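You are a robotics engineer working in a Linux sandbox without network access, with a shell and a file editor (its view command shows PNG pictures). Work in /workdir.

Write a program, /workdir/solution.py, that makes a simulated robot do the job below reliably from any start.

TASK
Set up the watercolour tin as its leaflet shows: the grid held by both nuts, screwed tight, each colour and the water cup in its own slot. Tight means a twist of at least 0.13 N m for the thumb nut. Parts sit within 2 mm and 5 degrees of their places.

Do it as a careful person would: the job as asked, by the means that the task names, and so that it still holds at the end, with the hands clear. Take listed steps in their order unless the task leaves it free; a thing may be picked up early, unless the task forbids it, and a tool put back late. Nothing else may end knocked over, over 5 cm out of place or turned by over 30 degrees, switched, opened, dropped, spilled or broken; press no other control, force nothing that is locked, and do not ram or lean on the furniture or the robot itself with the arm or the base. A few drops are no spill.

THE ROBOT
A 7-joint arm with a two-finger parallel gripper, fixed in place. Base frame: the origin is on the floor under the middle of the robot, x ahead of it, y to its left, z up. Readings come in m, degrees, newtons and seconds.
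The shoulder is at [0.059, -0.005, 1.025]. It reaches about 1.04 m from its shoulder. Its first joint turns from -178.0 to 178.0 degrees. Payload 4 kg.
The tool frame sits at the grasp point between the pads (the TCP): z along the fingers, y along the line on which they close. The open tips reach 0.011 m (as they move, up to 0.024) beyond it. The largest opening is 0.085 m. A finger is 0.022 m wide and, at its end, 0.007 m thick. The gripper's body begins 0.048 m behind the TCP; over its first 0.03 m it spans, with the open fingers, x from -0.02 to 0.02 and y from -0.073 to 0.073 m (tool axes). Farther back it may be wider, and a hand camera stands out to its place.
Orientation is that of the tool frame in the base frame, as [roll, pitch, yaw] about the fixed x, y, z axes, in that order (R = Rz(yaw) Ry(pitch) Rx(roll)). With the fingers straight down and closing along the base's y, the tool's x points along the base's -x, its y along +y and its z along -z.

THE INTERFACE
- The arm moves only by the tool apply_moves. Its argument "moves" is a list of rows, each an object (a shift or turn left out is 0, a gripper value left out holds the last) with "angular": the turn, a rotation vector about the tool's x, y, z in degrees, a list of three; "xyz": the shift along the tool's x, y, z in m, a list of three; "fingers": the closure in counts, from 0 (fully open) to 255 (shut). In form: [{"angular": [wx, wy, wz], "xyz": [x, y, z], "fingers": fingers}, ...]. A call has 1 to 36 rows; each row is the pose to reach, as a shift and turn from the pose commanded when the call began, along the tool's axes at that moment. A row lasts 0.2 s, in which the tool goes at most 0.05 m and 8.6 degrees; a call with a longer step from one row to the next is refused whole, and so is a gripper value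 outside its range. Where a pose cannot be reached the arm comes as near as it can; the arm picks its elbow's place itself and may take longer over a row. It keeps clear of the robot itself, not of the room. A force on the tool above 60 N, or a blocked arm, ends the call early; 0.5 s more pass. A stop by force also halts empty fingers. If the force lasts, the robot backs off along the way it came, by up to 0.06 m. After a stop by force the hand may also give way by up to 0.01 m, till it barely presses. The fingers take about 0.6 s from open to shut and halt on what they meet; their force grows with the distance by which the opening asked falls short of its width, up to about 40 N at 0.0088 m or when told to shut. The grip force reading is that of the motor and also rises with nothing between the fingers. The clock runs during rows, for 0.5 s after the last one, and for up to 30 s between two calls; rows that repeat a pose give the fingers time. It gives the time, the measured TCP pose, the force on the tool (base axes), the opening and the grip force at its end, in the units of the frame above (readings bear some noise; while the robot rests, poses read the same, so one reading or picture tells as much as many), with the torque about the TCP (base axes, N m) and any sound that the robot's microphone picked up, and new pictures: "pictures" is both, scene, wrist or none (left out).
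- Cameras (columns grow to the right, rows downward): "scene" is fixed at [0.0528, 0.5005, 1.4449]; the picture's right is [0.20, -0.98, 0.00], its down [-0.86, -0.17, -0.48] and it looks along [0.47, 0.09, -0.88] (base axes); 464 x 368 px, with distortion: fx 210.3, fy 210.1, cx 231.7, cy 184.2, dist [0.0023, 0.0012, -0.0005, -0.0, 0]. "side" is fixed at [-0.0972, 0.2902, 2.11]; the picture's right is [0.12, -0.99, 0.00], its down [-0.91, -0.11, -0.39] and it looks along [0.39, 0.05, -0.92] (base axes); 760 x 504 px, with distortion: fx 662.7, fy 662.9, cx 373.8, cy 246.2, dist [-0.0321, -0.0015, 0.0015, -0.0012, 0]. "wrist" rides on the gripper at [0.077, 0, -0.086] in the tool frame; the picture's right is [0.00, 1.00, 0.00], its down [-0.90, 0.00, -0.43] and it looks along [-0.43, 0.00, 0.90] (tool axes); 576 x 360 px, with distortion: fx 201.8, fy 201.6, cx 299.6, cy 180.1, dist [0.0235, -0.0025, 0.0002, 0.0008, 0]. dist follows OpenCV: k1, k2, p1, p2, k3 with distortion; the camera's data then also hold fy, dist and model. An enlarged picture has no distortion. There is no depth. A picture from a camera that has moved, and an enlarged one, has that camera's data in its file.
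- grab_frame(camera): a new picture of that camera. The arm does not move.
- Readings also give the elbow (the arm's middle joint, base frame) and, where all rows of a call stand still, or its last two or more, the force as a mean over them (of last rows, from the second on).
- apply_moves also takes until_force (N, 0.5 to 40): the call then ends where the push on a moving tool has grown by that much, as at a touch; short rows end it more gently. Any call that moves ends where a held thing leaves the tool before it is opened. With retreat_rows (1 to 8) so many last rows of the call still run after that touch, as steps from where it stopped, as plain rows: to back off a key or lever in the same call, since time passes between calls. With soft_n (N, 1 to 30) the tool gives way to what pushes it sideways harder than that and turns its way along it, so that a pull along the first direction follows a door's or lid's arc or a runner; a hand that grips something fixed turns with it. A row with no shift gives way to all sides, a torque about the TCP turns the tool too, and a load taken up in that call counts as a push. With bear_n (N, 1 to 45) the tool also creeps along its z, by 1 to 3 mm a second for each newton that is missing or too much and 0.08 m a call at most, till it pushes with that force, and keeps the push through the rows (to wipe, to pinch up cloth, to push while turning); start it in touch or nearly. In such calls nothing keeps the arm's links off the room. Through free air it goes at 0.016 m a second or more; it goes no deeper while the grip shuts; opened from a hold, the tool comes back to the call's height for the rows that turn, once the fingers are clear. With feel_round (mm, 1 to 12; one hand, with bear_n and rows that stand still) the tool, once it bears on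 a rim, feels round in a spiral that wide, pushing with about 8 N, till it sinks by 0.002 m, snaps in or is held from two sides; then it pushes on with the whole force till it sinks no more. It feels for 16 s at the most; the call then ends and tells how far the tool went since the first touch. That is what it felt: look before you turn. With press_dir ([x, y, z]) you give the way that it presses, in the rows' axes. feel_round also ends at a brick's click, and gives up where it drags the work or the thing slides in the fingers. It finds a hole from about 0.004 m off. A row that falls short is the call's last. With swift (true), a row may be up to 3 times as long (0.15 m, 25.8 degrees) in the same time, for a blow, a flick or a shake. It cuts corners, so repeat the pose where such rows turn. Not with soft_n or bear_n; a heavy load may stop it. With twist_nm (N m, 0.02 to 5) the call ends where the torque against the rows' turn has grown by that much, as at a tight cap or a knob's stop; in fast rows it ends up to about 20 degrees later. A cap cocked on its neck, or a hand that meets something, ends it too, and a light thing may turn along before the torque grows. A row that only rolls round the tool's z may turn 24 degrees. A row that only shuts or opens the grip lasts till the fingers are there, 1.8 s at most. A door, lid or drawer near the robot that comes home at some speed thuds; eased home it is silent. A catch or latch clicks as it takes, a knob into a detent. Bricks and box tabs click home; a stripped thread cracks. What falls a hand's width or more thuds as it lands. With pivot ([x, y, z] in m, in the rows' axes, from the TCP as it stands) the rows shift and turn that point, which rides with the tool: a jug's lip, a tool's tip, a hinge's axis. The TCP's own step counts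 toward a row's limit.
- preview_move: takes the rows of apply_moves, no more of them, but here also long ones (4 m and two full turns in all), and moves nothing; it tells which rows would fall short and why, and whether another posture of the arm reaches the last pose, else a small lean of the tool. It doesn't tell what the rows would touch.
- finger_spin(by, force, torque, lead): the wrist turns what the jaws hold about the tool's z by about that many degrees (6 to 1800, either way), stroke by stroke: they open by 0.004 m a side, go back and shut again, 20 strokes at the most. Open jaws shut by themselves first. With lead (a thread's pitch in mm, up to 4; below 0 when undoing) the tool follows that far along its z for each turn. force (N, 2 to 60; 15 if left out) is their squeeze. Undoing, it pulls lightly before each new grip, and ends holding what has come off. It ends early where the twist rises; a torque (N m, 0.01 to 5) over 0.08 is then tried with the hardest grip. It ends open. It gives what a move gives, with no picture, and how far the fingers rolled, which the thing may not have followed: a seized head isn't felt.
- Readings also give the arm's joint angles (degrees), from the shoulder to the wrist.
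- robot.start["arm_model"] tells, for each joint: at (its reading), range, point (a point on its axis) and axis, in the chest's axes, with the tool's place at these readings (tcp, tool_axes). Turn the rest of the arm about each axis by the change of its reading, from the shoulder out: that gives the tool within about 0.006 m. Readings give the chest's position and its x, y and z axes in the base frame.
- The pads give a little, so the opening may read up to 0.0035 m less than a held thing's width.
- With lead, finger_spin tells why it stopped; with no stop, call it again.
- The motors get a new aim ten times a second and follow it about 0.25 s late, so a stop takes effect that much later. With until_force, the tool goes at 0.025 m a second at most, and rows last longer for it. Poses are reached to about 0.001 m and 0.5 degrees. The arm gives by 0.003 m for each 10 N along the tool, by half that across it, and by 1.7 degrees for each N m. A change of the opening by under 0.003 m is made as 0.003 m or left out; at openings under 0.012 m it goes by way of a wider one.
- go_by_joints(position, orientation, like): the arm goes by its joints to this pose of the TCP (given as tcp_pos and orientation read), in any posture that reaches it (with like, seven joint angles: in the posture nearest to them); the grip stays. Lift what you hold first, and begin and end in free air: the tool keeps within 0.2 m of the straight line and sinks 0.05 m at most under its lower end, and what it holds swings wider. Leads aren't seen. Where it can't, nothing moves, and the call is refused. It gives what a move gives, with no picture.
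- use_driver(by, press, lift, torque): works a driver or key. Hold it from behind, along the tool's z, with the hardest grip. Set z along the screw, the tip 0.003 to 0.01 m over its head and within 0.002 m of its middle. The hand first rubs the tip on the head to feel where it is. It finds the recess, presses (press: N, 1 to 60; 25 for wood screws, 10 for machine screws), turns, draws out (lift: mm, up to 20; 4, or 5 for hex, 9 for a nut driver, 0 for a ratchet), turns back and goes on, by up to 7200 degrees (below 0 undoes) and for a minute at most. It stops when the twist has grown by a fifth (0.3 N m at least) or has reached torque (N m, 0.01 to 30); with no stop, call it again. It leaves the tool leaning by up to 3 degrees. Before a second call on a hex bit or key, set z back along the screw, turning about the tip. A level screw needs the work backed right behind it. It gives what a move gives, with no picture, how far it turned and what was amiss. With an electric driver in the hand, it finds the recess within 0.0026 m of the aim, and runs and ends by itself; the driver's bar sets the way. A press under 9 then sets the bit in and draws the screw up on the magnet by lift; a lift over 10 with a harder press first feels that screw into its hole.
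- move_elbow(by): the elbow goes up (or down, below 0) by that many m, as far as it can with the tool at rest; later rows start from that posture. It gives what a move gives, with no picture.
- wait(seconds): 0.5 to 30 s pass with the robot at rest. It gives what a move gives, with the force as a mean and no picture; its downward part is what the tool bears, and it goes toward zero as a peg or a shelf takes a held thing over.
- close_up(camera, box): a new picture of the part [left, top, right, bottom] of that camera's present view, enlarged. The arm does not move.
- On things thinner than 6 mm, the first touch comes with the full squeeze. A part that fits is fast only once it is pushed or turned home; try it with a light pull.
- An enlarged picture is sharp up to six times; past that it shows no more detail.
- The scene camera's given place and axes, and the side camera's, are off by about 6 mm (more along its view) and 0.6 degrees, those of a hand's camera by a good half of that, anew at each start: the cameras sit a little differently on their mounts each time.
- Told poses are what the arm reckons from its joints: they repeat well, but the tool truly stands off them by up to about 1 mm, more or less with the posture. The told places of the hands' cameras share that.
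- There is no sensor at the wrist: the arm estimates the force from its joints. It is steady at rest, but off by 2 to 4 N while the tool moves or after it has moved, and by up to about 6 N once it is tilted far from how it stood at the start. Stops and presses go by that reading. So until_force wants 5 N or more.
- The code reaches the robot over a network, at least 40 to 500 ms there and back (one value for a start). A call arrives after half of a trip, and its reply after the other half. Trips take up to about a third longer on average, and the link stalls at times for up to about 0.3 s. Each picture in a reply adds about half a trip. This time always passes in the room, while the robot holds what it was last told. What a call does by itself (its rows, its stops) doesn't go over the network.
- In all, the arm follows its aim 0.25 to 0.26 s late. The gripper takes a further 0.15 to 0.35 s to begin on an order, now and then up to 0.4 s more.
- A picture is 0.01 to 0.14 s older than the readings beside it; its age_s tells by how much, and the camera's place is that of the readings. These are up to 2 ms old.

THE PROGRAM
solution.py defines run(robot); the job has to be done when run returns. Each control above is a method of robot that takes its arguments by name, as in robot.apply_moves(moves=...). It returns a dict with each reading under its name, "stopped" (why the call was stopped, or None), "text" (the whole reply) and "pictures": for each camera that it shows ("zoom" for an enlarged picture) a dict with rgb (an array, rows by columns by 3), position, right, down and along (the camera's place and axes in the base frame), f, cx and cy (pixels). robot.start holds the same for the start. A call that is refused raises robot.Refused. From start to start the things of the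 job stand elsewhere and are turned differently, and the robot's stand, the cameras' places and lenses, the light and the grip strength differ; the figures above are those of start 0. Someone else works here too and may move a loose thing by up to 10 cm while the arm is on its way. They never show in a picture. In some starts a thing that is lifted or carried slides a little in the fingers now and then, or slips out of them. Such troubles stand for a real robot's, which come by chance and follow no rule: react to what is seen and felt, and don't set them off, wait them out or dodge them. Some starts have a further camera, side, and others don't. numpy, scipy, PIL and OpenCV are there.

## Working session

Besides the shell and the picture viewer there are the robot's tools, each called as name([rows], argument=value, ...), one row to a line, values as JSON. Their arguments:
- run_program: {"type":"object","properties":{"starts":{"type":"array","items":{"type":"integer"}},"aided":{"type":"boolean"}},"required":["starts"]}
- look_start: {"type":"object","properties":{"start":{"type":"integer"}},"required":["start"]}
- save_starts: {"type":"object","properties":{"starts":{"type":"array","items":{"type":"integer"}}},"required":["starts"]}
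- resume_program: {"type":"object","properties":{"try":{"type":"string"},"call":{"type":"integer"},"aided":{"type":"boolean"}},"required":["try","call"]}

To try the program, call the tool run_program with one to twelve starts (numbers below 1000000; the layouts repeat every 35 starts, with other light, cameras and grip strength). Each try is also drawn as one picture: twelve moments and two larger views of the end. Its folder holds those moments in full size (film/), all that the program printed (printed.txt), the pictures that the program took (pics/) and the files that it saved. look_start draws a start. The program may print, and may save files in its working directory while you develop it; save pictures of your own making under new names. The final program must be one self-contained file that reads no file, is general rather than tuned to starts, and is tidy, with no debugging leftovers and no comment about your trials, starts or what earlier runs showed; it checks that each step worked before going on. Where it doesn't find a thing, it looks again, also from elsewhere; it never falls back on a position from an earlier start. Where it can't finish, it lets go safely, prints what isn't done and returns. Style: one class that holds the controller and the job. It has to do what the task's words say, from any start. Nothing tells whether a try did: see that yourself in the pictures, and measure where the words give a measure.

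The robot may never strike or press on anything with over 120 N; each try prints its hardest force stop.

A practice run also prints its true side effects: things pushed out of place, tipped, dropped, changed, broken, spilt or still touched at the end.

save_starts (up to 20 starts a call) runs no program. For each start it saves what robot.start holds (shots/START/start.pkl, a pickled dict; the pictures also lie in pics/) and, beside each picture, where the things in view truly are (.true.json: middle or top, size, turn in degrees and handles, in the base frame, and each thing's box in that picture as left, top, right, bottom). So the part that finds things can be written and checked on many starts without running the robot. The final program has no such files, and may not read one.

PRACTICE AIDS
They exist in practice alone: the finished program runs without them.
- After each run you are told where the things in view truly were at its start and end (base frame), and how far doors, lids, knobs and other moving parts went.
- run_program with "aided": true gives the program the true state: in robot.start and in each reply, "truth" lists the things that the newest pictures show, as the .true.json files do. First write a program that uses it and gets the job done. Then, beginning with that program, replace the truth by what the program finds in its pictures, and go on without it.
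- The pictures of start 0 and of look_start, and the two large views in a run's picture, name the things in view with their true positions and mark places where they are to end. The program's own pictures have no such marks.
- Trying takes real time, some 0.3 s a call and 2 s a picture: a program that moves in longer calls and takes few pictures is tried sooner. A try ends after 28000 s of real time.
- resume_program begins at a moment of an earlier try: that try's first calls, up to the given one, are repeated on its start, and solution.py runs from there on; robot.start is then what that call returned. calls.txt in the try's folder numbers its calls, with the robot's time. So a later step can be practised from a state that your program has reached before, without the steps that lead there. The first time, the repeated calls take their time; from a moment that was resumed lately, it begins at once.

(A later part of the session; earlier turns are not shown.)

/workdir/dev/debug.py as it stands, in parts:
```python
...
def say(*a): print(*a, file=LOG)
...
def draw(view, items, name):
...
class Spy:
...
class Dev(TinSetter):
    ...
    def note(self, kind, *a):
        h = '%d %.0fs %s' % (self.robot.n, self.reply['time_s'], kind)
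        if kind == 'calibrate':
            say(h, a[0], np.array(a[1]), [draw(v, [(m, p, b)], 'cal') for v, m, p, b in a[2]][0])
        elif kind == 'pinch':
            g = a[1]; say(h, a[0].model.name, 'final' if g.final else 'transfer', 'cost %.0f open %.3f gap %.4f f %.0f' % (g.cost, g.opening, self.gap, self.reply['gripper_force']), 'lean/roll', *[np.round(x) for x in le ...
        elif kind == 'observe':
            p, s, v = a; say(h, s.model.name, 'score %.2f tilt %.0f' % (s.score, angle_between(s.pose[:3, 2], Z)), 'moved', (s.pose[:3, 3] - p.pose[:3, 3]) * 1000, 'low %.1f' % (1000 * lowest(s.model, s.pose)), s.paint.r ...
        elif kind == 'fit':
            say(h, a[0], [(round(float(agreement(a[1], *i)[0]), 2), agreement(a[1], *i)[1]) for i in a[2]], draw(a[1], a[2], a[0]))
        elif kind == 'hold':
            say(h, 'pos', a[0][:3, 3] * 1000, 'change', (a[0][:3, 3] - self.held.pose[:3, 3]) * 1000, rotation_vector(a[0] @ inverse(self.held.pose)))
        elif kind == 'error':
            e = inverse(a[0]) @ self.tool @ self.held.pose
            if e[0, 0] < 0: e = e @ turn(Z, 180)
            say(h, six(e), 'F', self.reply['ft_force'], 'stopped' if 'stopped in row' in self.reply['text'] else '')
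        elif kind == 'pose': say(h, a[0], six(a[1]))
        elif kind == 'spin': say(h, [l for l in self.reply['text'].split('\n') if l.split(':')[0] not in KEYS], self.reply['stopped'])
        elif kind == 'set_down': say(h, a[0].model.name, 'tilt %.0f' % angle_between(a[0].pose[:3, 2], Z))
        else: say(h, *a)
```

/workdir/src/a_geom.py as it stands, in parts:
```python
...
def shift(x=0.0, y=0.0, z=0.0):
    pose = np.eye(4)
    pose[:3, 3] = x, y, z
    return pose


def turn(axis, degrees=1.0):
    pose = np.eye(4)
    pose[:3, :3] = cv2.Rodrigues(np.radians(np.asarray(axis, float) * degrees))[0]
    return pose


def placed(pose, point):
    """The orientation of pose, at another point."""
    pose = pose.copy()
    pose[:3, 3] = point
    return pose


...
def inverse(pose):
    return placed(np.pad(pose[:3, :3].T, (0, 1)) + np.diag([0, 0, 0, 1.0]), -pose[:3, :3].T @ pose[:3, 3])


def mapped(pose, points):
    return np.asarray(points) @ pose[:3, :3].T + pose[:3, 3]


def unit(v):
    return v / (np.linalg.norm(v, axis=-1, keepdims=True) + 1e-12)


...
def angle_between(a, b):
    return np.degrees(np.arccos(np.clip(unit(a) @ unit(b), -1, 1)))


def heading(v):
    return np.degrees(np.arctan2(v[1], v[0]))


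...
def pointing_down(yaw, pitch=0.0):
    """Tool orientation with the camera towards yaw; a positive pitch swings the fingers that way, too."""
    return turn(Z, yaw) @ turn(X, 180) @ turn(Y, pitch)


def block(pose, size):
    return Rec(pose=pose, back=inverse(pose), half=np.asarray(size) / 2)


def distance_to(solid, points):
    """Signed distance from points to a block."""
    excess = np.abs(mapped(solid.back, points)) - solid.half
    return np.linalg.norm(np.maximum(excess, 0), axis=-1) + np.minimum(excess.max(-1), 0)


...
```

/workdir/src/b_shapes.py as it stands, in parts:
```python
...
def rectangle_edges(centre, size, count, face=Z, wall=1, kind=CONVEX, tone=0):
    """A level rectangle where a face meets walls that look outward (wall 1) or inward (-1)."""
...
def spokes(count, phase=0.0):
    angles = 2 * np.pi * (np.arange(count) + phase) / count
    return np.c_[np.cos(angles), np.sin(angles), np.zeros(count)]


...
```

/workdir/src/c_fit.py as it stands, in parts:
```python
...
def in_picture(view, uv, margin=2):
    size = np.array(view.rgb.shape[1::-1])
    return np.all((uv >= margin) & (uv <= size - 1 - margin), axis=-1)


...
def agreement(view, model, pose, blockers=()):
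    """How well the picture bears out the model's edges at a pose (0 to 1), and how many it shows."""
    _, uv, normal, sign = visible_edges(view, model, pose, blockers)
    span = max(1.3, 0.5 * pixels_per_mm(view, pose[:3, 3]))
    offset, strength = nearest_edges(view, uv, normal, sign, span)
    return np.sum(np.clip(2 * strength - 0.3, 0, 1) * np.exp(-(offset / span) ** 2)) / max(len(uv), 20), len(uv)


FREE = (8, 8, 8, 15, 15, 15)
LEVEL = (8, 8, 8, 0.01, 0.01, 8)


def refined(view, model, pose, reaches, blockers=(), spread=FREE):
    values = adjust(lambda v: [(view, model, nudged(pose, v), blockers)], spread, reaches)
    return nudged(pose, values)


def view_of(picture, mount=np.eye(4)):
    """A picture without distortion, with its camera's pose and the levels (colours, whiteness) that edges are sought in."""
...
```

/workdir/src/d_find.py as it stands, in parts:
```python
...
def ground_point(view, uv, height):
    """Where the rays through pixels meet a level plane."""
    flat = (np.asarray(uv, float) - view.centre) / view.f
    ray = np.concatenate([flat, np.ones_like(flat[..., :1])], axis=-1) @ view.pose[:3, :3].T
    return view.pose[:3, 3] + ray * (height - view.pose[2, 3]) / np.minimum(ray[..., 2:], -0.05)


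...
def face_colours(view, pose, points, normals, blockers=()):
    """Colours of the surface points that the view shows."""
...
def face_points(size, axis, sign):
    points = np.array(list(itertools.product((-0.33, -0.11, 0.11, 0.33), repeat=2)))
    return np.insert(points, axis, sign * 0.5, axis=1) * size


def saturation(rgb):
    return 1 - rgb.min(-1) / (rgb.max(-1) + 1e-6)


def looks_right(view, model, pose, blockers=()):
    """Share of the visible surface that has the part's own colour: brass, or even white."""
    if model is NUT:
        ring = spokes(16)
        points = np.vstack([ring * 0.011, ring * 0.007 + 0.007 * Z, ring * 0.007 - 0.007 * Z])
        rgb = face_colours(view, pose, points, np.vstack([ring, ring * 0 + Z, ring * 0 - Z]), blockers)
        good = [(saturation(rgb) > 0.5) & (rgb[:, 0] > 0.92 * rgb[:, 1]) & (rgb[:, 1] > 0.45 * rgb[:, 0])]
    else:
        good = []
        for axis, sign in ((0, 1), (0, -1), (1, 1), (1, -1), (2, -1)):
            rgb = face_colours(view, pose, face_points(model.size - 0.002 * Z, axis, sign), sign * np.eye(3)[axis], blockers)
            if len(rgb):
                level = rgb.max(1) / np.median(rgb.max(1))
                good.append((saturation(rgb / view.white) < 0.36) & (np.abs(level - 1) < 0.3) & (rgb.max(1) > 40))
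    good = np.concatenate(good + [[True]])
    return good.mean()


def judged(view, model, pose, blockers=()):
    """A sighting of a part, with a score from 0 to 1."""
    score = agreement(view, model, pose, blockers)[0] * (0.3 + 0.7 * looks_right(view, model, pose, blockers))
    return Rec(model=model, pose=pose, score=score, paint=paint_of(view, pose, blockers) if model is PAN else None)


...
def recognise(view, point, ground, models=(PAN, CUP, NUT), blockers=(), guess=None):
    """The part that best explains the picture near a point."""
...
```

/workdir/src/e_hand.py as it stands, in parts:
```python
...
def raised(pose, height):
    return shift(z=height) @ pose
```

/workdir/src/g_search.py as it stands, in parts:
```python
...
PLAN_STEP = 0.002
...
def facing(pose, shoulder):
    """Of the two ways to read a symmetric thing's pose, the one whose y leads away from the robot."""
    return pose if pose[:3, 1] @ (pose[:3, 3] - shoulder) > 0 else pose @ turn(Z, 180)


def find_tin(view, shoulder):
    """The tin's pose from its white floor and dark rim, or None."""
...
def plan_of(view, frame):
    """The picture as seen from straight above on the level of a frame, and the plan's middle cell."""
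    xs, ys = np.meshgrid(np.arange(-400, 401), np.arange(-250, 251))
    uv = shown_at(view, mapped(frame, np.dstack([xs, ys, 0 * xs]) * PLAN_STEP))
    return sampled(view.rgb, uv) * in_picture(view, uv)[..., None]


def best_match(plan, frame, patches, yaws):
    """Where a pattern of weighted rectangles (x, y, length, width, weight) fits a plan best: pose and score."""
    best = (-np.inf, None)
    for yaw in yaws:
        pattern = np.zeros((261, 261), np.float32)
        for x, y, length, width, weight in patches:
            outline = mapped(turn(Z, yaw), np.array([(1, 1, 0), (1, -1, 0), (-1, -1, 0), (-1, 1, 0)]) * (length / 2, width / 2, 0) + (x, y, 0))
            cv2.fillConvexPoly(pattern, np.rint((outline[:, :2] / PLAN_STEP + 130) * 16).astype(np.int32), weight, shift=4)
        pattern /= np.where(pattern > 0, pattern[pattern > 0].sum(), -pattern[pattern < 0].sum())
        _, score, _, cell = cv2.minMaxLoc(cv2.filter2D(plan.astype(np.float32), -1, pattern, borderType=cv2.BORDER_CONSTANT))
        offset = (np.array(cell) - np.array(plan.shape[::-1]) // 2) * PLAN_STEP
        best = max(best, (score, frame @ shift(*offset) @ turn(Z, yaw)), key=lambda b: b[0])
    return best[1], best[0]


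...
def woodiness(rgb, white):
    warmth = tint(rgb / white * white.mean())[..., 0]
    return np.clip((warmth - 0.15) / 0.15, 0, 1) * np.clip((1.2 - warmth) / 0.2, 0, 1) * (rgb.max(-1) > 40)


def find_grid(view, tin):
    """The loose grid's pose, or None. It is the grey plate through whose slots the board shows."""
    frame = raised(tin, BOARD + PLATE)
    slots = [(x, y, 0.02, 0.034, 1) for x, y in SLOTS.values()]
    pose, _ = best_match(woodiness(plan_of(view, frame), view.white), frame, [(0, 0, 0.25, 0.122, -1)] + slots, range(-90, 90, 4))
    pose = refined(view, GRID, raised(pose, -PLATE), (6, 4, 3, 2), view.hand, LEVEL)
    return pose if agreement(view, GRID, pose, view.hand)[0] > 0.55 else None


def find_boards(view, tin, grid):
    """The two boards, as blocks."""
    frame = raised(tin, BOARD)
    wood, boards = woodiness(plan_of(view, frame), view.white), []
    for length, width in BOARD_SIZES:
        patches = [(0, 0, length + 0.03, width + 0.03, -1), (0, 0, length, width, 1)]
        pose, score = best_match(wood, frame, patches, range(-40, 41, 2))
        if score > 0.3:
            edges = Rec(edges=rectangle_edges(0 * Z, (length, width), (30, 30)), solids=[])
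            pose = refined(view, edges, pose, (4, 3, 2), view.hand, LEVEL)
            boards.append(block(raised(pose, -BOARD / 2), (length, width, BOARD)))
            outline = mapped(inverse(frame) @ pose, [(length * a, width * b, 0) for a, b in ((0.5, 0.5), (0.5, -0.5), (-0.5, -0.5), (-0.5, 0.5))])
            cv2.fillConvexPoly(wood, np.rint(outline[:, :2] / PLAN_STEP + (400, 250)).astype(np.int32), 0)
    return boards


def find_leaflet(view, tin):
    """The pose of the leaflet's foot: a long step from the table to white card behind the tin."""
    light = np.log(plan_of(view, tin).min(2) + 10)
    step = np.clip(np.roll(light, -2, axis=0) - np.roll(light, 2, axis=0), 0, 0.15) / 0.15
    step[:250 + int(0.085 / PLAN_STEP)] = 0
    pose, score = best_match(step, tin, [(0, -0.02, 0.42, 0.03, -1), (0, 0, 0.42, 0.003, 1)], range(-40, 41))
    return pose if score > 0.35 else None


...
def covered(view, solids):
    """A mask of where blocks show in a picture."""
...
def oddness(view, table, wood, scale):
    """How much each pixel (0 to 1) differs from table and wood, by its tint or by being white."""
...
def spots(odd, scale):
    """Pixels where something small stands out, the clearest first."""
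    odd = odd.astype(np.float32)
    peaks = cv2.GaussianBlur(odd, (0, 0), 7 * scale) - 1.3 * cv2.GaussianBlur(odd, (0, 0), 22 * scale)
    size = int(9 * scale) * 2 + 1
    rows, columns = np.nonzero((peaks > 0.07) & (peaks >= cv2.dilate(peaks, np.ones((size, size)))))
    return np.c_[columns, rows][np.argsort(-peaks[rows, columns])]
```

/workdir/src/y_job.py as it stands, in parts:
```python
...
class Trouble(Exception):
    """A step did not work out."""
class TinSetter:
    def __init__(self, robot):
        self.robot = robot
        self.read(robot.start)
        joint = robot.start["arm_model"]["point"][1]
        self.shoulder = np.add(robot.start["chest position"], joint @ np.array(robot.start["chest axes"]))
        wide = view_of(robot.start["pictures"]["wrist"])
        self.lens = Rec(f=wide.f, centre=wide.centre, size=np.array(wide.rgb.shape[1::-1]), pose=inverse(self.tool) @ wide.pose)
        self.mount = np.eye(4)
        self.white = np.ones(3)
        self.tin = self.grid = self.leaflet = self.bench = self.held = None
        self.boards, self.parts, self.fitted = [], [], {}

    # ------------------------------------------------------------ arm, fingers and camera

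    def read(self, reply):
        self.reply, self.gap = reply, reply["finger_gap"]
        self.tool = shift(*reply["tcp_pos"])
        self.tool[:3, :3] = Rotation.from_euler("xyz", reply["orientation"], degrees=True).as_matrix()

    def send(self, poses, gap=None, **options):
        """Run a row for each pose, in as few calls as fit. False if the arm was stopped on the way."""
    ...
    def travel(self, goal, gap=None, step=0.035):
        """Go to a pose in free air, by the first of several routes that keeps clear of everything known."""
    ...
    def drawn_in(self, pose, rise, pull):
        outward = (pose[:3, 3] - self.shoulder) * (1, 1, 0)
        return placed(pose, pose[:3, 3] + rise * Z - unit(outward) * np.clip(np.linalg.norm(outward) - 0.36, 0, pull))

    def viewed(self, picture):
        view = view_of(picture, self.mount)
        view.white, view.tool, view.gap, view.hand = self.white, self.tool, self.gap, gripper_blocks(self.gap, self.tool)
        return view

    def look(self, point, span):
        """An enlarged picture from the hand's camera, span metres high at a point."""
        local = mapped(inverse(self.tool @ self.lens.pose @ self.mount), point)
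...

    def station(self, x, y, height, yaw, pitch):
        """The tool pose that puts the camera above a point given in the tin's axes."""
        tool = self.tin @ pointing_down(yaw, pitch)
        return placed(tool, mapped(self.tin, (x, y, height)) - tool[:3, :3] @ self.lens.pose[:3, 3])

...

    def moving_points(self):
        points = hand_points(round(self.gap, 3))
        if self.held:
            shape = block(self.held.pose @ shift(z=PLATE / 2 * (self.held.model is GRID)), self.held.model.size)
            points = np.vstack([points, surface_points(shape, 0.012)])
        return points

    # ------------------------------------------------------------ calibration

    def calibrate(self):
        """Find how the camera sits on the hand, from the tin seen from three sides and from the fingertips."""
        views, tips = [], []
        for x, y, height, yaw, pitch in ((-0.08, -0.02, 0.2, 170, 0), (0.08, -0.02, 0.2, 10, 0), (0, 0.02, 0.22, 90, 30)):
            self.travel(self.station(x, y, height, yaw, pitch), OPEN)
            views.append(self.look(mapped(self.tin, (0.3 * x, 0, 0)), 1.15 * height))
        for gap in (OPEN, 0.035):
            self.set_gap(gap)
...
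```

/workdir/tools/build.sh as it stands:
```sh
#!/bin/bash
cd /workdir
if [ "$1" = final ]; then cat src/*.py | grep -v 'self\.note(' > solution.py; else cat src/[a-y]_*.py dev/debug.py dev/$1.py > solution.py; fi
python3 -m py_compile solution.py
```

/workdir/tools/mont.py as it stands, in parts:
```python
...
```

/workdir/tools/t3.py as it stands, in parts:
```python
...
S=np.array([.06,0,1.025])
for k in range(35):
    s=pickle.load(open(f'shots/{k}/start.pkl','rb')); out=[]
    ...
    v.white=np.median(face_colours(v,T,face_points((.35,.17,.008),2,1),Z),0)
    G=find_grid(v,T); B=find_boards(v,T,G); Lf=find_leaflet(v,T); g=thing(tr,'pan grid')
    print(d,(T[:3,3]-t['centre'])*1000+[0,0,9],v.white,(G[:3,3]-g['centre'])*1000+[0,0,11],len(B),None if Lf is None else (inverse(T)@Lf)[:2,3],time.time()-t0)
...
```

View /workdir/view/m1.png

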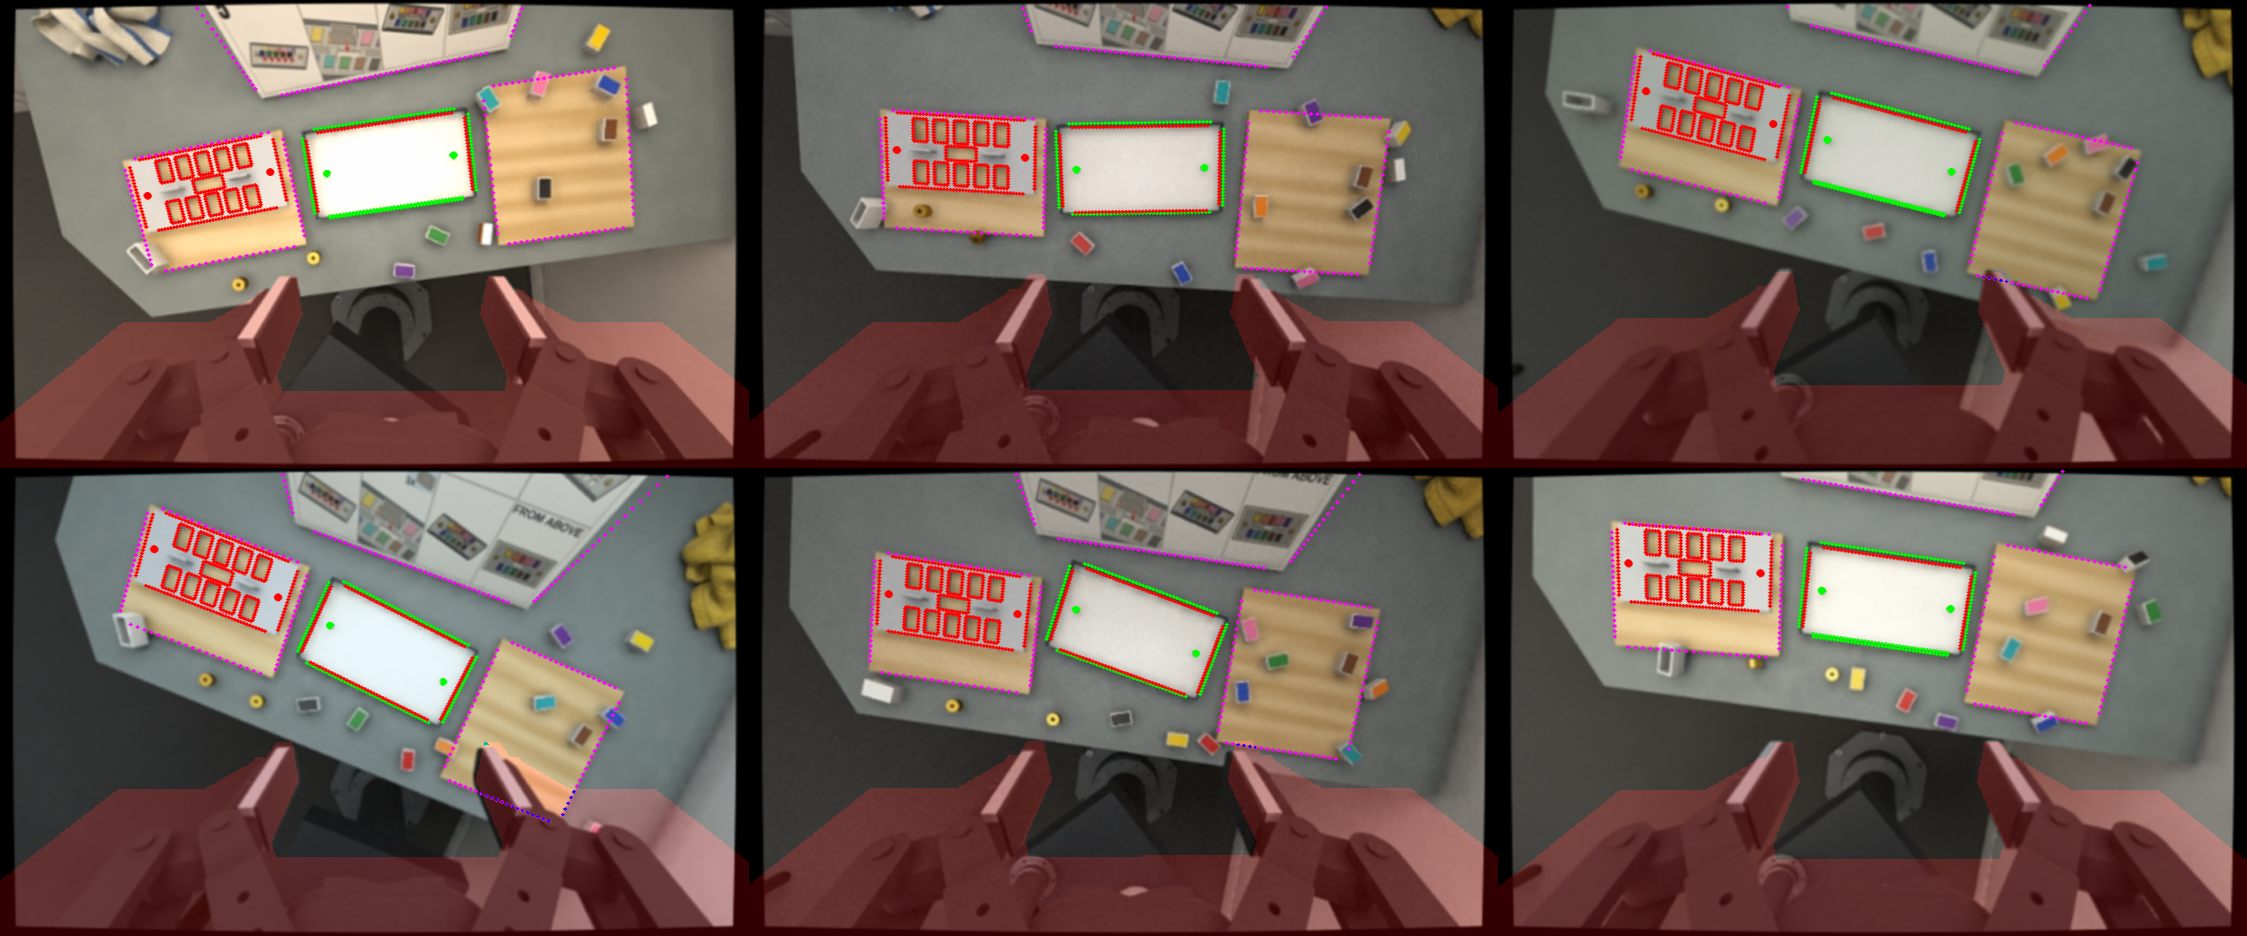

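```bash
cd /workdir; python3 - <<'EOF'
s=open('src/g_search.py').read()
a=s.index("def find_grid("); b=s.index("def find_boards(")
s=s[:a]+'''def find_grid(view, tin):
    """The grid's pose from the pattern of its slots, or None."""
    frame = raised(tin, BOARD + PLATE)
    light = np.log(plan_of(view, frame).min(2) + 10)
    steps = np.clip(np.hypot(*np.gradient(light)) / 0.04, 0, 1)
    patches = [(0, 0, 0.255, 0.127, 1), (0, 0, 0.245, 0.117, -1)]
    for x, y in SLOTS.values():
        patches += [(x, y, 0.027, 0.041, 1), (x, y, 0.017, 0.031, -1)]
    pose, _ = best_match(steps, frame, patches, range(-90, 90, 3))
    pose = refined(view, GRID, raised(pose, -PLATE), (5, 4, 3, 2), view.hand, (8, 8, 8, 2, 2, 4))
    return pose if agreement(view, GRID, pose, view.hand)[0] > 0.5 else None


'''+s[b:]
s=s.replace("def find_boards(view, tin, grid):","def find_boards(view, tin):")
s=s.replace('''        pattern = np.zeros((261, 261), np.float32)
''','''        pattern = np.zeros((2 * half + 1, 2 * half + 1), np.float32)
''').replace("/ PLAN_STEP + 130) * 16","/ PLAN_STEP + half) * 16").replace('''    best = (-np.inf, None)
    for yaw in yaws:''','''    best, half = (-np.inf, None), int(max(np.hypot(*patch[2:4]) for patch in patches) / 2 / PLAN_STEP) + 5
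    for yaw in yaws:''')
s=s.replace("np.arange(-400, 401), np.arange(-250, 251)","np.arange(-350, 351), np.arange(-180, 181)").replace("(400, 250)","(350, 180)").replace("step[:250 +","step[:180 +")
open('src/g_search.py','w').write(s)

s=open('src/d_find.py').read()
a=s.index("def looks_right("); b=s.index("def judged(")
s=s[:a]+'''def face_border(size, axis, sign):
    """Points just inside the border of a box's face."""
    return np.insert(rectangle_edges(0 * Z, np.delete(size, axis) - 0.0014, (4, 4))[:, :2], axis, sign * size[axis] / 2, axis=1)


def looks_right(view, model, pose, blockers=()):
    """Share of the visible surface that has the part's own colour: brass, or plain white but for the top."""
    if model is NUT:
        ring = spokes(16)
        points = np.vstack([ring * 0.011, ring * 0.007 + 0.007 * Z, ring * 0.007 - 0.007 * Z])
        rgb = face_colours(view, pose, points, np.vstack([ring, ring * 0 + Z, ring * 0 - Z]), blockers)
        good = (saturation(rgb / view.white) > 0.45) & (rgb[:, 0] > 0.85 * rgb[:, 1]) & (rgb[:, 1] > 0.45 * rgb[:, 0])
        return np.append(good, True).mean()
    body, shares, weights = model.solids[0], [1.0], [0.01]
    pose, size = pose @ body.pose, 2 * body.half
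    for axis, sign in itertools.product(range(3), (1, -1)):
        normal = sign * np.eye(3)[axis]
        rgb, border = (face_colours(view, pose, points(size, axis, sign), normal, blockers) for points in (face_points, face_border))
        if len(rgb) and len(border):
            plain = (saturation(rgb / view.white) < 0.36) & (rgb.min(1) > 0.72 * np.percentile(border.min(1), 70)) & (rgb.max(1) > 40)
            shares.append(plain.mean() if (axis, sign) != (2, 1) else 1 - plain.mean() * (0.6 if model is PAN else 0.2))
            weights.append(len(rgb) * unit(view.pose[:3, 3] - pose[:3, 3]) @ pose[:3, :3] @ normal)
    return np.average(shares, weights=weights)


'''+s[b:]
open('src/d_find.py','w').write(s)

s=open('src/y_job.py').read()
s=s.replace('''    def station(self''','''    def overview(self):
        return self.viewed(self.robot.grab_frame(camera="wrist")["pictures"]["wrist"])

    def station(self''')
s=s.replace('''    # ------------------------------------------------------------ calibration
''','''    # ------------------------------------------------------------ getting to know the table

    def face_tin(self):
        """Bring the arm into its working posture above the tin, looking round for it if need be."""
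        sightings = [find_tin(Rec(**vars(view_of(picture)), hand=[]), self.shoulder) for picture in self.robot.start["pictures"].values()]
        bearings = [heading(tin[:3, 3] - self.shoulder) for tin in sightings if tin is not None]
        bearings += [heading(self.tool[:3, 3] - self.shoulder) + swing for swing in (0, 45, -45, 90, -90)]
        self.send([self.drawn_in(self.tool, share * (self.shoulder[2] + 0.08 - self.tool[2, 3]), share * 0.1)
                   for share in np.linspace(0.2, 1, 5)], OPEN)
        for bearing in bearings:
            tool = placed(pointing_down(bearing, 20), self.shoulder + mapped(turn(Z, bearing), (0.39, 0, 0.08)))
            angles = Rotation.from_matrix(tool[:3, :3]).as_euler("xyz", degrees=True)
            try:
                self.read(self.robot.go_by_joints(position=tool[:3, 3].tolist(), orientation=angles.tolist(),
                                                  like=[bearing, 10, 0, 85, 0, 65, 0]))
            except self.robot.Refused:
                continue
            view = self.overview()
            self.tin = find_tin(view, self.shoulder)
            if self.tin is not None:
                self.white = np.median(face_colours(view, self.tin, face_points((0.35, 0.17, 2 * FLOOR), 2, 1), Z), axis=0)
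                return
        raise Trouble("the tin is nowhere to be seen")

    def map_table(self):
        """Find tin, grid, boards and leaflet from high above."""
        for x, y, height in ((0, -0.05, 0.46), (-0.15, -0.08, 0.42), (0.15, -0.08, 0.42)):
            self.travel(self.station(x, y, height, 90, 18), OPEN)
            view = self.overview()
            tin = refined(view, TIN, self.tin, (4, 3, 2), view.hand, ON_TABLE)
            if agreement(view, TIN, tin, view.hand)[0] < 0.6:
                tin = find_tin(view, self.shoulder)
                if tin is None:
                    continue
                tin = refined(view, TIN, raised(tin, self.tin[2, 3] - tin[2, 3]), (4, 3, 2), view.hand, ON_TABLE)
            grid = tin @ inverse(self.tin) @ self.grid if self.grid_seated else find_grid(view, tin)
            self.tin, self.boards, self.leaflet = tin, find_boards(view, tin), find_leaflet(view, tin)
            self.note("map", view, grid)
            if grid is not None:
                self.grid = facing(grid, self.shoulder)
                plan = plan_of(view, tin)[130:230, 100:600].reshape(-1, 3)
                wooden = woodiness(plan, self.white) > 0.5
                self.table_colour, self.wood_colour = np.median(plan[~wooden & (plan.max(1) > 0.25 * self.white.max()) & (plan.min(1) < 0.62 * self.white.min())], axis=0), np.median(plan[wooden], axis=0)
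                return
        raise Trouble("the tin or the grid is nowhere to be seen")

    def ground_at(self, point):
        """The height of whatever lies under a point; half-way up near an edge."""
        plates = self.boards + [block(self.grid @ shift(z=PLATE / 2), GRID.size)]
        around = point + 0.01 * spokes(8)
        heights = [np.where(np.all(np.abs(mapped(p.back, around))[:, :2] < p.half[:2], axis=1), p.pose[2, 3] + p.half[2], self.tin[2, 3])
                   for p in plates]
        return np.max(heights, axis=0).mean()

    def missing(self):
        """How many parts have not been seen well."""
        sure = [p.model.name for p in self.parts if p.score > 0.7] + [p.model.name for p in self.fitted.values()]
        return sum(max(count - sure.count(name), 0) for name, count in (("pan", len(SLOTS)), ("nut", 2), ("cup", 1)))

    def survey(self):
        """Find every loose thing anew."""
        self.map_table()
        self.parts = []
        for x, y in ((-0.36, -0.13), (0, -0.13), (0.33, -0.13), (0.33, 0.05), (0, 0.05), (-0.3, 0.03)):
            if not self.missing():
                return
            self.travel(self.station(x, y, 0.38, 90, 15))
            self.search(self.look(mapped(self.tin, (x, y + 0.03, 0)), 0.37))

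    def search(self, view):
        """Have a close look at everything small that stands out in a picture."""
        ground = self.tin[2, 3]
        scale = view.f / (view.pose[2, 3] - ground) / 1000
        known = [block(self.tin @ shift(z=RIM / 2), TIN.size + 0.004), block(self.grid @ shift(z=PLATE / 2), GRID.size + 0.004)]
        known += [block(self.leaflet @ LEAFLET.slab, (0.44, 0.3, 0.05))] if self.leaflet is not None else []
        known += [block(p.pose, p.model.size + 0.006) for p in self.parts if p.score > 0.7]
        hand = cv2.dilate(covered(view, view.hand).astype(np.uint8), np.ones((15, 15))) > 0
        odd = oddness(view, self.table_colour, self.wood_colour, scale) * ~covered(view, known) * ~hand
        self.note("search", view, odd, scale)
        for uv in spots(odd, scale)[:16]:
            point = ground_point(view, uv, ground + 0.016)
            if (not self.missing() or not in_picture(view, uv, 15) or np.linalg.norm((point - self.shoulder)[:2]) > 0.95
                    or any(p.score > 0.7 and distance_to(block(p.pose, p.model.size), point) < 0.006 for p in self.parts)):
                continue
            close = self.look(point, 0.1)
            sighting = recognise(close, point, self.ground_at(point), blockers=close.hand)
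            self.note("sighting", close, point, sighting)
            rivals = [p for p in self.parts if np.linalg.norm(p.pose[:2, 3] - sighting.pose[:2, 3]) < 0.017]
            if sighting.score > max([0.5] + [p.score for p in rivals]):
                self.parts = [p for p in self.parts if all(p is not rival for rival in rivals)] + [sighting]
''')
s=s.replace("        self.boards, self.parts, self.fitted = [], [], {}\n","        self.boards, self.parts, self.fitted = [], [], {}\n        self.grid_seated = False\n")
open('src/y_job.py','w').write(s)
s=open('src/c_fit.py').read()
s=s.replace("LEVEL = (8, 8, 8, 0.01, 0.01, 8)\n","LEVEL = (8, 8, 8, 0.01, 0.01, 8)\nON_TABLE = (8, 8, 0.3, 0.01, 0.01, 8)\n")
open('src/c_fit.py','w').write(s)
s=open('dev/debug.py').read()
s=s.replace("        elif kind == 'pose':","""        elif kind == 'map':
            v, g = a; items = [(TIN, self.tin, v.hand)] + [(m, p, []) for m, p in ((GRID, g), (LEAFLET, self.leaflet)) if p is not None]
            say(h, 'boards', len(self.boards), [(m.name, round(float(agreement(v, m, p, b)[0]), 2)) for m, p, b in items], draw(v, items + [(Rec(edges=rectangle_edges(BOARD / 2 * Z, 2 * b.half, (20, 20)), solids=[]), b.pose, []) for b in self.boards], 'map'))
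        elif kind == 'search':
            v, odd, scale = a; v.state = dict(table=self.table_colour, wood=self.wood_colour, tin=self.tin, grid=self.grid, leaflet=self.leaflet, boards=self.boards); n = draw(v, [], 'search'); im = cv2.cvtColor((odd * 255).astype('u1'), cv2.COLOR_GRAY2BGR)
            for k, uv in enumerate(spots(odd, scale)): cv2.putText(im, str(k), tuple(map(int, uv)), 0, 0.6, (0, 0, 255), 2)
            cv2.imwrite(n + '_odd.jpg', np.vstack([im, np.clip(v.rgb, 0, 255).astype('u1')[..., ::-1]])); say(h, len(spots(odd, scale)), n)
        elif kind == 'sighting':
            v, point, s = a; v.point = point; v.ground = self.ground_at(point)
            say(h, s.model.name, 'score %.2f tilt %.0f' % (s.score, angle_between(s.pose[:3, 2], Z)), s.pose[:3, 3] * 1000, draw(v, [(s.model, s.pose, v.hand)], 'sighting'))
        elif kind == 'pose':""")
open('dev/debug.py','w').write(s)
EOF
cat > dev/m2.py <<'EOF'
def run(robot):
    j=Dev(Spy(robot))
    j.face_tin(); j.calibrate(); j.survey()
    tr={}
    print('missing',j.missing(),len(j.parts))
    pickle.dump([(p.model.name,p.pose,p.score) for p in j.parts],open('parts.pkl','wb'))
EOF
cat > tools/truth.py <<'EOF'
import json,glob,pickle
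T={}
for k in range(35):
    d={}
    for c in ('wrist','scene','side'):
        for t in json.load(open(f'/workdir/shots/{k}/pics/000_{c}.true.json'))['things']: d[(t['name'],tuple(t['centre']))]=t
    T[k]=list(d.values()); n=sum(max(t['size'])<.06 for t in T[k])
    if n!=13: print(k,n)
pickle.dump(T,open('/workdir/view/truth.pkl','wb'))
EOF
python3 tools/truth.py; sed -i 's/find_boards(v,T,G)/find_boards(v,T)/; s/^for k in range(35)/for k in range(0)/' tools/t3.py; python3 tools/t3.py; tools/build.sh m2
```

```text
runs/008_start16 [-0.47  2.29 -1.15] [254.9  254.78 246.97] [-1.39  2.48 -2.78] 2 [0.01 0.15] 6.2471699714660645
runs/008_start20 [ 1.69 -1.89  0.05] [217.52 211.01 202.2 ] [ 0.45 -2.09 -3.85] 2 [0.04 0.19] 4.084335565567017
runs/008_start22 [ 2.29 -0.17 -1.39] [202.41 203.34 192.68] [ 2.36  0.69 -4.22] 2 [-0.    0.18] 4.459881067276001
runs/008_start29 [-3.91  2.41 -3.42] [229.29 241.31 243.71] [-2.92  1.25 -4.29] 2 [-0.03  0.15] 3.7863101959228516
runs/008_start4 [-5.9  -1.27 -2.56] [213.02 208.7  200.09] [-5.92 -0.2  -4.06] 2 [-0.    0.14] 4.212857723236084
runs/008_start8 [-0.88  3.63  0.9 ] [244.3  241.37 230.29] [-0.9   4.82  0.14] 2 [0.01 0.17] 3.8984670639038086
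```

run_program(starts=[2,9,13,17,21,28], aided=true)

```text
start 2: the program ran to its end; ended at 123 s after 73 calls; force stops 0; side effects: none; picture: runs/013_start2/film.png
truly, at the start (base frame, m): studio paint tin middle [0.445, 0.418, 0.749], turned -48.0 degrees; pan grid middle [0.217, 0.641, 0.76], turned -40.0 degrees; water cup middle [0.023, 0.584, 0.754], turned -50.0 degrees; yellow paint pan middle [0.612, 0.146, 0.757], turned 71.0 degrees; orange paint pan middle [0.761, 0.064, 0.748], turned -130.0 degrees; red paint pan middle [0.743, 0.104, 0.751], turned 165.0 degrees; pink paint pan middle [0.575, 0.292, 0.757], turned 33.0 degrees; purple paint pan middle [0.542, 0.143, 0.757], turned -45.0 degrees; blue paint pan middle [0.721, 0.221, 0.757], turned -79.0 degrees; teal paint pan middle [0.59, 0.072, 0.757], turned 26.0 degrees; green paint pan middle [0.315, 0.319, 0.748], turned 154.0 degrees; brown paint pan middle [0.7, 0.162, 0.757], turned -53.0 degrees; black paint pan middle [0.656, 0.088, 0.757], turned 53.0 degrees; thumb nut middle [0.062, 0.531, 0.747], turned 70.0 degrees; thumb nut middle [0.233, 0.393, 0.747], turned -94.0 degrees; pan board middle [0.624, 0.191, 0.744], turned -45.0 degrees
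truly, at the end (base frame, m): studio paint tin middle [0.445, 0.418, 0.749], turned -48.0 degrees; pan grid middle [0.217, 0.641, 0.76], turned -40.0 degrees; water cup middle [0.023, 0.584, 0.754], turned -50.0 degrees; yellow paint pan middle [0.612, 0.146, 0.757], turned 71.0 degrees; orange paint pan middle [0.761, 0.064, 0.748], turned -130.0 degrees; red paint pan middle [0.743, 0.104, 0.751], turned 165.0 degrees; pink paint pan middle [0.575, 0.292, 0.757], turned 33.0 degrees; purple paint pan middle [0.542, 0.143, 0.757], turned -45.0 degrees; blue paint pan middle [0.721, 0.221, 0.757], turned -79.0 degrees; teal paint pan middle [0.59, 0.072, 0.757], turned 26.0 degrees; green paint pan middle [0.315, 0.319, 0.748], turned 154.0 degrees; brown paint pan middle [0.7, 0.162, 0.757], turned -53.0 degrees; black paint pan middle [0.656, 0.088, 0.757], turned 53.0 degrees; thumb nut middle [0.062, 0.531, 0.747], turned 70.0 degrees; thumb nut middle [0.233, 0.393, 0.747], turned -94.0 degrees; watercolour tin leaflet middle [0.61, 0.593, 0.873], turned -41.0 degrees
missing 0 27

start 9: the program ran to its end; ended at 171 s after 103 calls; force stops 0; side effects: none; picture: runs/013_start9/film.png
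truly, at the start (base frame, m): studio paint tin middle [0.44, 0.417, 0.749], turned -45.0 degrees; pan grid middle [0.236, 0.64, 0.76], turned -49.0 degrees; water cup middle [0.054, 0.567, 0.754], turned -63.0 degrees; yellow paint pan middle [0.608, 0.371, 0.751], turned 143.0 degrees; orange paint pan middle [0.75, 0.228, 0.757], turned 136.0 degrees; red paint pan middle [0.459, 0.563, 0.748], turned -138.0 degrees; pink paint pan middle [0.64, -0.015, 0.748], turned -88.0 degrees; purple paint pan middle [0.523, 0.504, 0.748], turned -126.0 degrees; blue paint pan middle [0.458, 0.171, 0.757], turned 5.0 degrees; teal paint pan middle [0.531, 0.258, 0.757], turned 135.0 degrees; green paint pan middle [0.755, 0.12, 0.748], turned -168.0 degrees; brown paint pan middle [0.7, 0.162, 0.757], turned -53.0 degrees; black paint pan middle [0.362, 0.296, 0.748], turned -93.0 degrees; thumb nut middle [0.165, 0.59, 0.756], turned 46.0 degrees; thumb nut middle [0.144, 0.462, 0.747], turned -36.0 degrees; grid board middle [0.211, 0.618, 0.744], turned -49.0 degrees
truly, at the end (base frame, m): studio paint tin middle [0.44, 0.417, 0.749], turned -45.0 degrees; pan grid middle [0.236, 0.64, 0.76], turned -49.0 degrees; water cup middle [0.054, 0.567, 0.754], turned -63.0 degrees; yellow paint pan middle [0.608, 0.371, 0.751], turned 143.0 degrees; orange paint pan middle [0.75, 0.228, 0.757], turned 136.0 degrees; red paint pan middle [0.459, 0.563, 0.748], turned -138.0 degrees; pink paint pan middle [0.64, -0.015, 0.748], turned -88.0 degrees; purple paint pan middle [0.523, 0.504, 0.748], turned -126.0 degrees; blue paint pan middle [0.458, 0.171, 0.757], turned 5.0 degrees; teal paint pan middle [0.531, 0.258, 0.757], turned 135.0 degrees; green paint pan middle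 [0.755, 0.12, 0.748], turned -168.0 degrees; brown paint pan middle [0.7, 0.162, 0.757], turned -53.0 degrees; black paint pan middle [0.362, 0.296, 0.748], turned -93.0 degrees; thumb nut middle [0.165, 0.59, 0.756], turned 46.0 degrees; thumb nut middle [0.144, 0.462, 0.747], turned -36.0 degrees; grid board middle [0.211, 0.618, 0.744], turned -49.0 degrees
missing 1 30

start 13: the program ran to its end; ended at 193 s after 98 calls; force stops 0; side effects: none; picture: runs/013_start13/film.png
truly, at the start (base frame, m): studio paint tin middle [0.433, 0.418, 0.749], turned -49.0 degrees; pan grid middle [0.223, 0.643, 0.76], turned -44.0 degrees; water cup middle [0.065, 0.559, 0.751], turned 148.0 degrees; yellow paint pan middle [0.542, 0.183, 0.757], turned 99.0 degrees; orange paint pan middle [0.765, 0.048, 0.748], turned 111.0 degrees; red paint pan middle [0.587, 0.269, 0.757], turned -85.0 degrees; pink paint pan middle [0.745, 0.202, 0.757], turned 129.0 degrees; purple paint pan middle [0.557, 0.078, 0.757], turned -13.0 degrees; blue paint pan middle [0.627, 0.354, 0.757], turned -84.0 degrees; teal paint pan middle [0.75, 0.32, 0.748], turned -116.0 degrees; green paint pan middle [0.39, 0.258, 0.748], turned 76.0 degrees; brown paint pan middle [0.7, 0.162, 0.757], turned -53.0 degrees; black paint pan middle [0.615, 0.014, 0.757], turned 154.0 degrees; thumb nut middle [0.196, 0.453, 0.747], turned -46.0 degrees; thumb nut middle [0.248, 0.384, 0.747], turned 165.0 degrees; pan board middle [0.624, 0.191, 0.744], turned -45.0 degrees
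truly, at the end (base frame, m): studio paint tin middle [0.433, 0.418, 0.749], turned -49.0 degrees; pan grid middle [0.223, 0.643, 0.76], turned -44.0 degrees; water cup middle [0.065, 0.559, 0.751], turned 148.0 degrees; yellow paint pan middle [0.542, 0.183, 0.757], turned 99.0 degrees; orange paint pan middle [0.765, 0.048, 0.748], turned 111.0 degrees; red paint pan middle [0.587, 0.269, 0.757], turned -85.0 degrees; pink paint pan middle [0.745, 0.202, 0.757], turned 129.0 degrees; purple paint pan middle [0.557, 0.078, 0.757], turned -13.0 degrees; blue paint pan middle [0.627, 0.354, 0.757], turned -84.0 degrees; teal paint pan middle [0.75, 0.32, 0.748], turned -116.0 degrees; green paint pan middle [0.39, 0.258, 0.748], turned 76.0 degrees; brown paint pan middle [0.7, 0.162, 0.757], turned -53.0 degrees; black paint pan middle [0.615, 0.014, 0.757], turned 154.0 degrees; thumb nut middle [0.196, 0.453, 0.747], turned -46.0 degrees; thumb nut middle [0.248, 0.384, 0.747], turned 165.0 degrees; grid board middle [0.2, 0.619, 0.744], turned -44.0 degrees
missing 1 36

start 17: the program ran to its end; ended at 122 s after 67 calls; force stops 0; side effects: none; picture: runs/013_start17/film.png
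truly, at the start (base frame, m): studio paint tin middle [0.44, 0.346, 0.749], turned -45.0 degrees; pan grid middle [0.225, 0.572, 0.76], turned -42.0 degrees; water cup middle [0.029, 0.524, 0.754], turned 128.0 degrees; yellow paint pan middle [0.773, 0.287, 0.748], turned -180.0 degrees; orange paint pan middle [0.605, 0.163, 0.757], turned 4.0 degrees; red paint pan middle [0.78, 0.147, 0.757], turned 132.0 degrees; pink paint pan middle [0.345, 0.21, 0.748], turned 67.0 degrees; purple paint pan middle [0.772, 0.025, 0.748], turned 5.0 degrees; blue paint pan middle [0.541, 0.137, 0.757], turned -50.0 degrees; teal paint pan middle [0.593, 0.079, 0.757], turned -17.0 degrees; green paint pan middle [0.673, 0.207, 0.757], turned -48.0 degrees; brown paint pan middle [0.703, 0.081, 0.757], turned -48.0 degrees; black paint pan middle [0.465, 0.087, 0.757], turned 123.0 degrees; thumb nut middle [0.173, 0.421, 0.75], turned -38.0 degrees; thumb nut middle [0.306, 0.26, 0.747], turned 141.0 degrees; grid board middle [0.202, 0.547, 0.744], turned -42.0 degrees
truly, at the end (base frame, m): studio paint tin middle [0.44, 0.346, 0.749], turned -45.0 degrees; pan grid middle [0.225, 0.572, 0.76], turned -42.0 degrees; water cup middle [0.029, 0.524, 0.754], turned 128.0 degrees; yellow paint pan middle [0.773, 0.287, 0.748], turned -180.0 degrees; orange paint pan middle [0.605, 0.163, 0.757], turned 4.0 degrees; red paint pan middle [0.78, 0.147, 0.757], turned 132.0 degrees; pink paint pan middle [0.345, 0.21, 0.748], turned 67.0 degrees; purple paint pan middle [0.772, 0.025, 0.748], turned 5.0 degrees; blue paint pan middle [0.541, 0.137, 0.757], turned -50.0 degrees; teal paint pan middle [0.593, 0.079, 0.757], turned -17.0 degrees; green paint pan middle [0.673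, 0.207, 0.757], turned -48.0 degrees; brown paint pan middle [0.703, 0.081, 0.757], turned -48.0 degrees; black paint pan middle [0.465, 0.087, 0.757], turned 123.0 degrees; thumb nut middle [0.173, 0.421, 0.75], turned -38.0 degrees; thumb nut middle [0.306, 0.26, 0.747], turned 141.0 degrees; pan board middle [0.624, 0.103, 0.744], turned -40.0 degrees
missing 0 22

start 21: the program ran to its end; ended at 226 s after 102 calls; force stops 0; side effects: none; picture: runs/013_start21/film.png
truly, at the start (base frame, m): studio paint tin middle [0.298, 0.417, 0.749], turned -45.0 degrees; pan grid middle [0.081, 0.639, 0.76], turned -45.0 degrees; water cup middle [-0.103, 0.596, 0.751], turned -37.0 degrees; yellow paint pan middle [0.288, 0.236, 0.748], turned 130.0 degrees; orange paint pan middle [0.485, 0.327, 0.757], turned -171.0 degrees; red paint pan middle [0.56, 0.008, 0.748], turned 15.0 degrees; pink paint pan middle [0.439, 0.432, 0.748], turned -39.0 degrees; purple paint pan middle [0.084, 0.383, 0.748], turned -152.0 degrees; blue paint pan middle [0.333, 0.197, 0.757], turned 83.0 degrees; teal paint pan middle [0.407, 0.115, 0.757], turned -4.0 degrees; green paint pan middle [0.569, 0.099, 0.755], turned -163.0 degrees; brown paint pan middle [0.559, 0.162, 0.757], turned -53.0 degrees; black paint pan middle [0.378, 0.247, 0.757], turned -146.0 degrees; thumb nut middle [-0.026, 0.476, 0.747], turned 34.0 degrees; thumb nut middle [0.177, 0.34, 0.747], turned -162.0 degrees; pan board middle [0.482, 0.191, 0.744], turned -45.0 degrees
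truly, at the end (base frame, m): studio paint tin middle [0.298, 0.417, 0.749], turned -45.0 degrees; pan grid middle [0.081, 0.639, 0.76], turned -45.0 degrees; water cup middle [-0.103, 0.596, 0.751], turned -37.0 degrees; yellow paint pan middle [0.288, 0.236, 0.748], turned 130.0 degrees; orange paint pan middle [0.485, 0.327, 0.757], turned -171.0 degrees; red paint pan middle [0.56, 0.008, 0.748], turned 15.0 degrees; pink paint pan middle [0.439, 0.432, 0.748], turned -39.0 degrees; purple paint pan middle [0.084, 0.383, 0.748], turned -152.0 degrees; blue paint pan middle [0.333, 0.197, 0.757], turned 83.0 degrees; teal paint pan middle [0.407, 0.115, 0.757], turned -4.0 degrees; green paint pan middle [0.569, 0.099, 0.755], turned -163.0 degrees; brown paint pan middle [0.559, 0.162, 0.757], turned -53.0 degrees; black paint pan middle [0.378, 0.247, 0.757], turned -146.0 degrees; thumb nut middle [-0.026, 0.476, 0.747], turned 34.0 degrees; thumb nut middle [0.177, 0.34, 0.747], turned -162.0 degrees; grid board middle [0.058, 0.615, 0.744], turned -45.0 degrees
missing 1 26

start 28: the program ran to its end; ended at 182 s after 97 calls; force stops 0; side effects: none; picture: runs/013_start28/film.png
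truly, at the start (base frame, m): studio paint tin middle [0.475, 0.311, 0.749], turned -45.0 degrees; pan grid middle [0.265, 0.526, 0.76], turned -48.0 degrees; water cup middle [0.094, 0.658, 0.754], turned 110.0 degrees; yellow paint pan middle [0.87, 0.208, 0.748], turned -179.0 degrees; orange paint pan middle [0.376, 0.226, 0.748], turned -33.0 degrees; red paint pan middle [0.782, -0.01, 0.748], turned -7.0 degrees; pink paint pan middle [0.765, 0.122, 0.757], turned 79.0 degrees; purple paint pan middle [0.611, -0.091, 0.748], turned 137.0 degrees; blue paint pan middle [0.637, 0.07, 0.757], turned 106.0 degrees; teal paint pan middle [0.68, 0.306, 0.748], turned 60.0 degrees; green paint pan middle [0.56, 0.179, 0.751], turned 55.0 degrees; brown paint pan middle [0.736, 0.056, 0.757], turned -53.0 degrees; black paint pan middle [0.571, 0.053, 0.757], turned -12.0 degrees; thumb nut middle [0.118, 0.463, 0.75], turned -45.0 degrees; thumb nut middle [0.254, 0.293, 0.747], turned -130.0 degrees; pan board middle [0.659, 0.085, 0.744], turned -45.0 degrees
truly, at the end (base frame, m): studio paint tin middle [0.475, 0.311, 0.749], turned -45.0 degrees; pan grid middle [0.265, 0.526, 0.76], turned -48.0 degrees; water cup middle [0.094, 0.658, 0.754], turned 110.0 degrees; yellow paint pan middle [0.87, 0.208, 0.748], turned -179.0 degrees; orange paint pan middle [0.376, 0.226, 0.748], turned -33.0 degrees; red paint pan middle [0.782, -0.01, 0.748], turned -7.0 degrees; pink paint pan middle [0.765, 0.122, 0.757], turned 79.0 degrees; purple paint pan middle [0.611, -0.091, 0.748], turned 137.0 degrees; blue paint pan middle [0.637, 0.07, 0.757], turned 106.0 degrees; teal paint pan middle [0.68, 0.306, 0.748], turned 60.0 degrees; green paint pan middle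 [0.56, 0.179, 0.751], turned 55.0 degrees; brown paint pan middle [0.736, 0.056, 0.757], turned -53.0 degrees; black paint pan middle [0.571, 0.053, 0.757], turned -12.0 degrees; thumb nut middle [0.118, 0.463, 0.75], turned -45.0 degrees; thumb nut middle [0.254, 0.293, 0.747], turned -130.0 degrees; grid board middle [0.24, 0.504, 0.744], turned -48.0 degrees
missing 4 22
```

```bash
cd /workdir; grep -h calib runs/013*/log.txt; python3 tools/mont.py view/m1.png 6 0.62 $(ls runs/013_start{9,28}/*_odd.jpg)
```

```text
14 31s calibrate [-3.75 -0.93 -3.67 -0.48 -0.01 -0.15 -3.25  1.49  1.85 -0.    0.    0.12] [0.92 0.92 0.89 0.96 0.93] v000
13 26s calibrate [ 0.49 -1.99 -1.13 -0.19  0.19 -0.1   1.62 -0.73 -1.33  0.   -0.    0.15] [0.95 0.9  0.92 0.28 0.09] v000
13 26s calibrate [ 2.97 -1.67 -0.27  0.34 -0.09 -0.3   4.93  1.55 -0.35  0.    0.    0.21] [0.92 0.87 0.93 0.87 0.9 ] v000
13 31s calibrate [ 1.92  4.05  1.25  0.18  0.12  0.36  2.07 -5.13 -1.78  0.   -0.   -0.4 ] [0.93 0.89 0.96 0.67 0.76] v000
13 29s calibrate [ 1.96 -2.04  3.73  0.13  0.02 -0.21  4.24 -0.51 -4.86  0.    0.    0.18] [0.94 0.9  0.93 0.38 0.38] v000
13 25s calibrate [ 0.59  0.55  0.25  0.16  0.03 -0.37  2.25 -0.63 -1.23  0.    0.    0.33] [0.96 0.85 0.95 0.8  0.85] v000
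```

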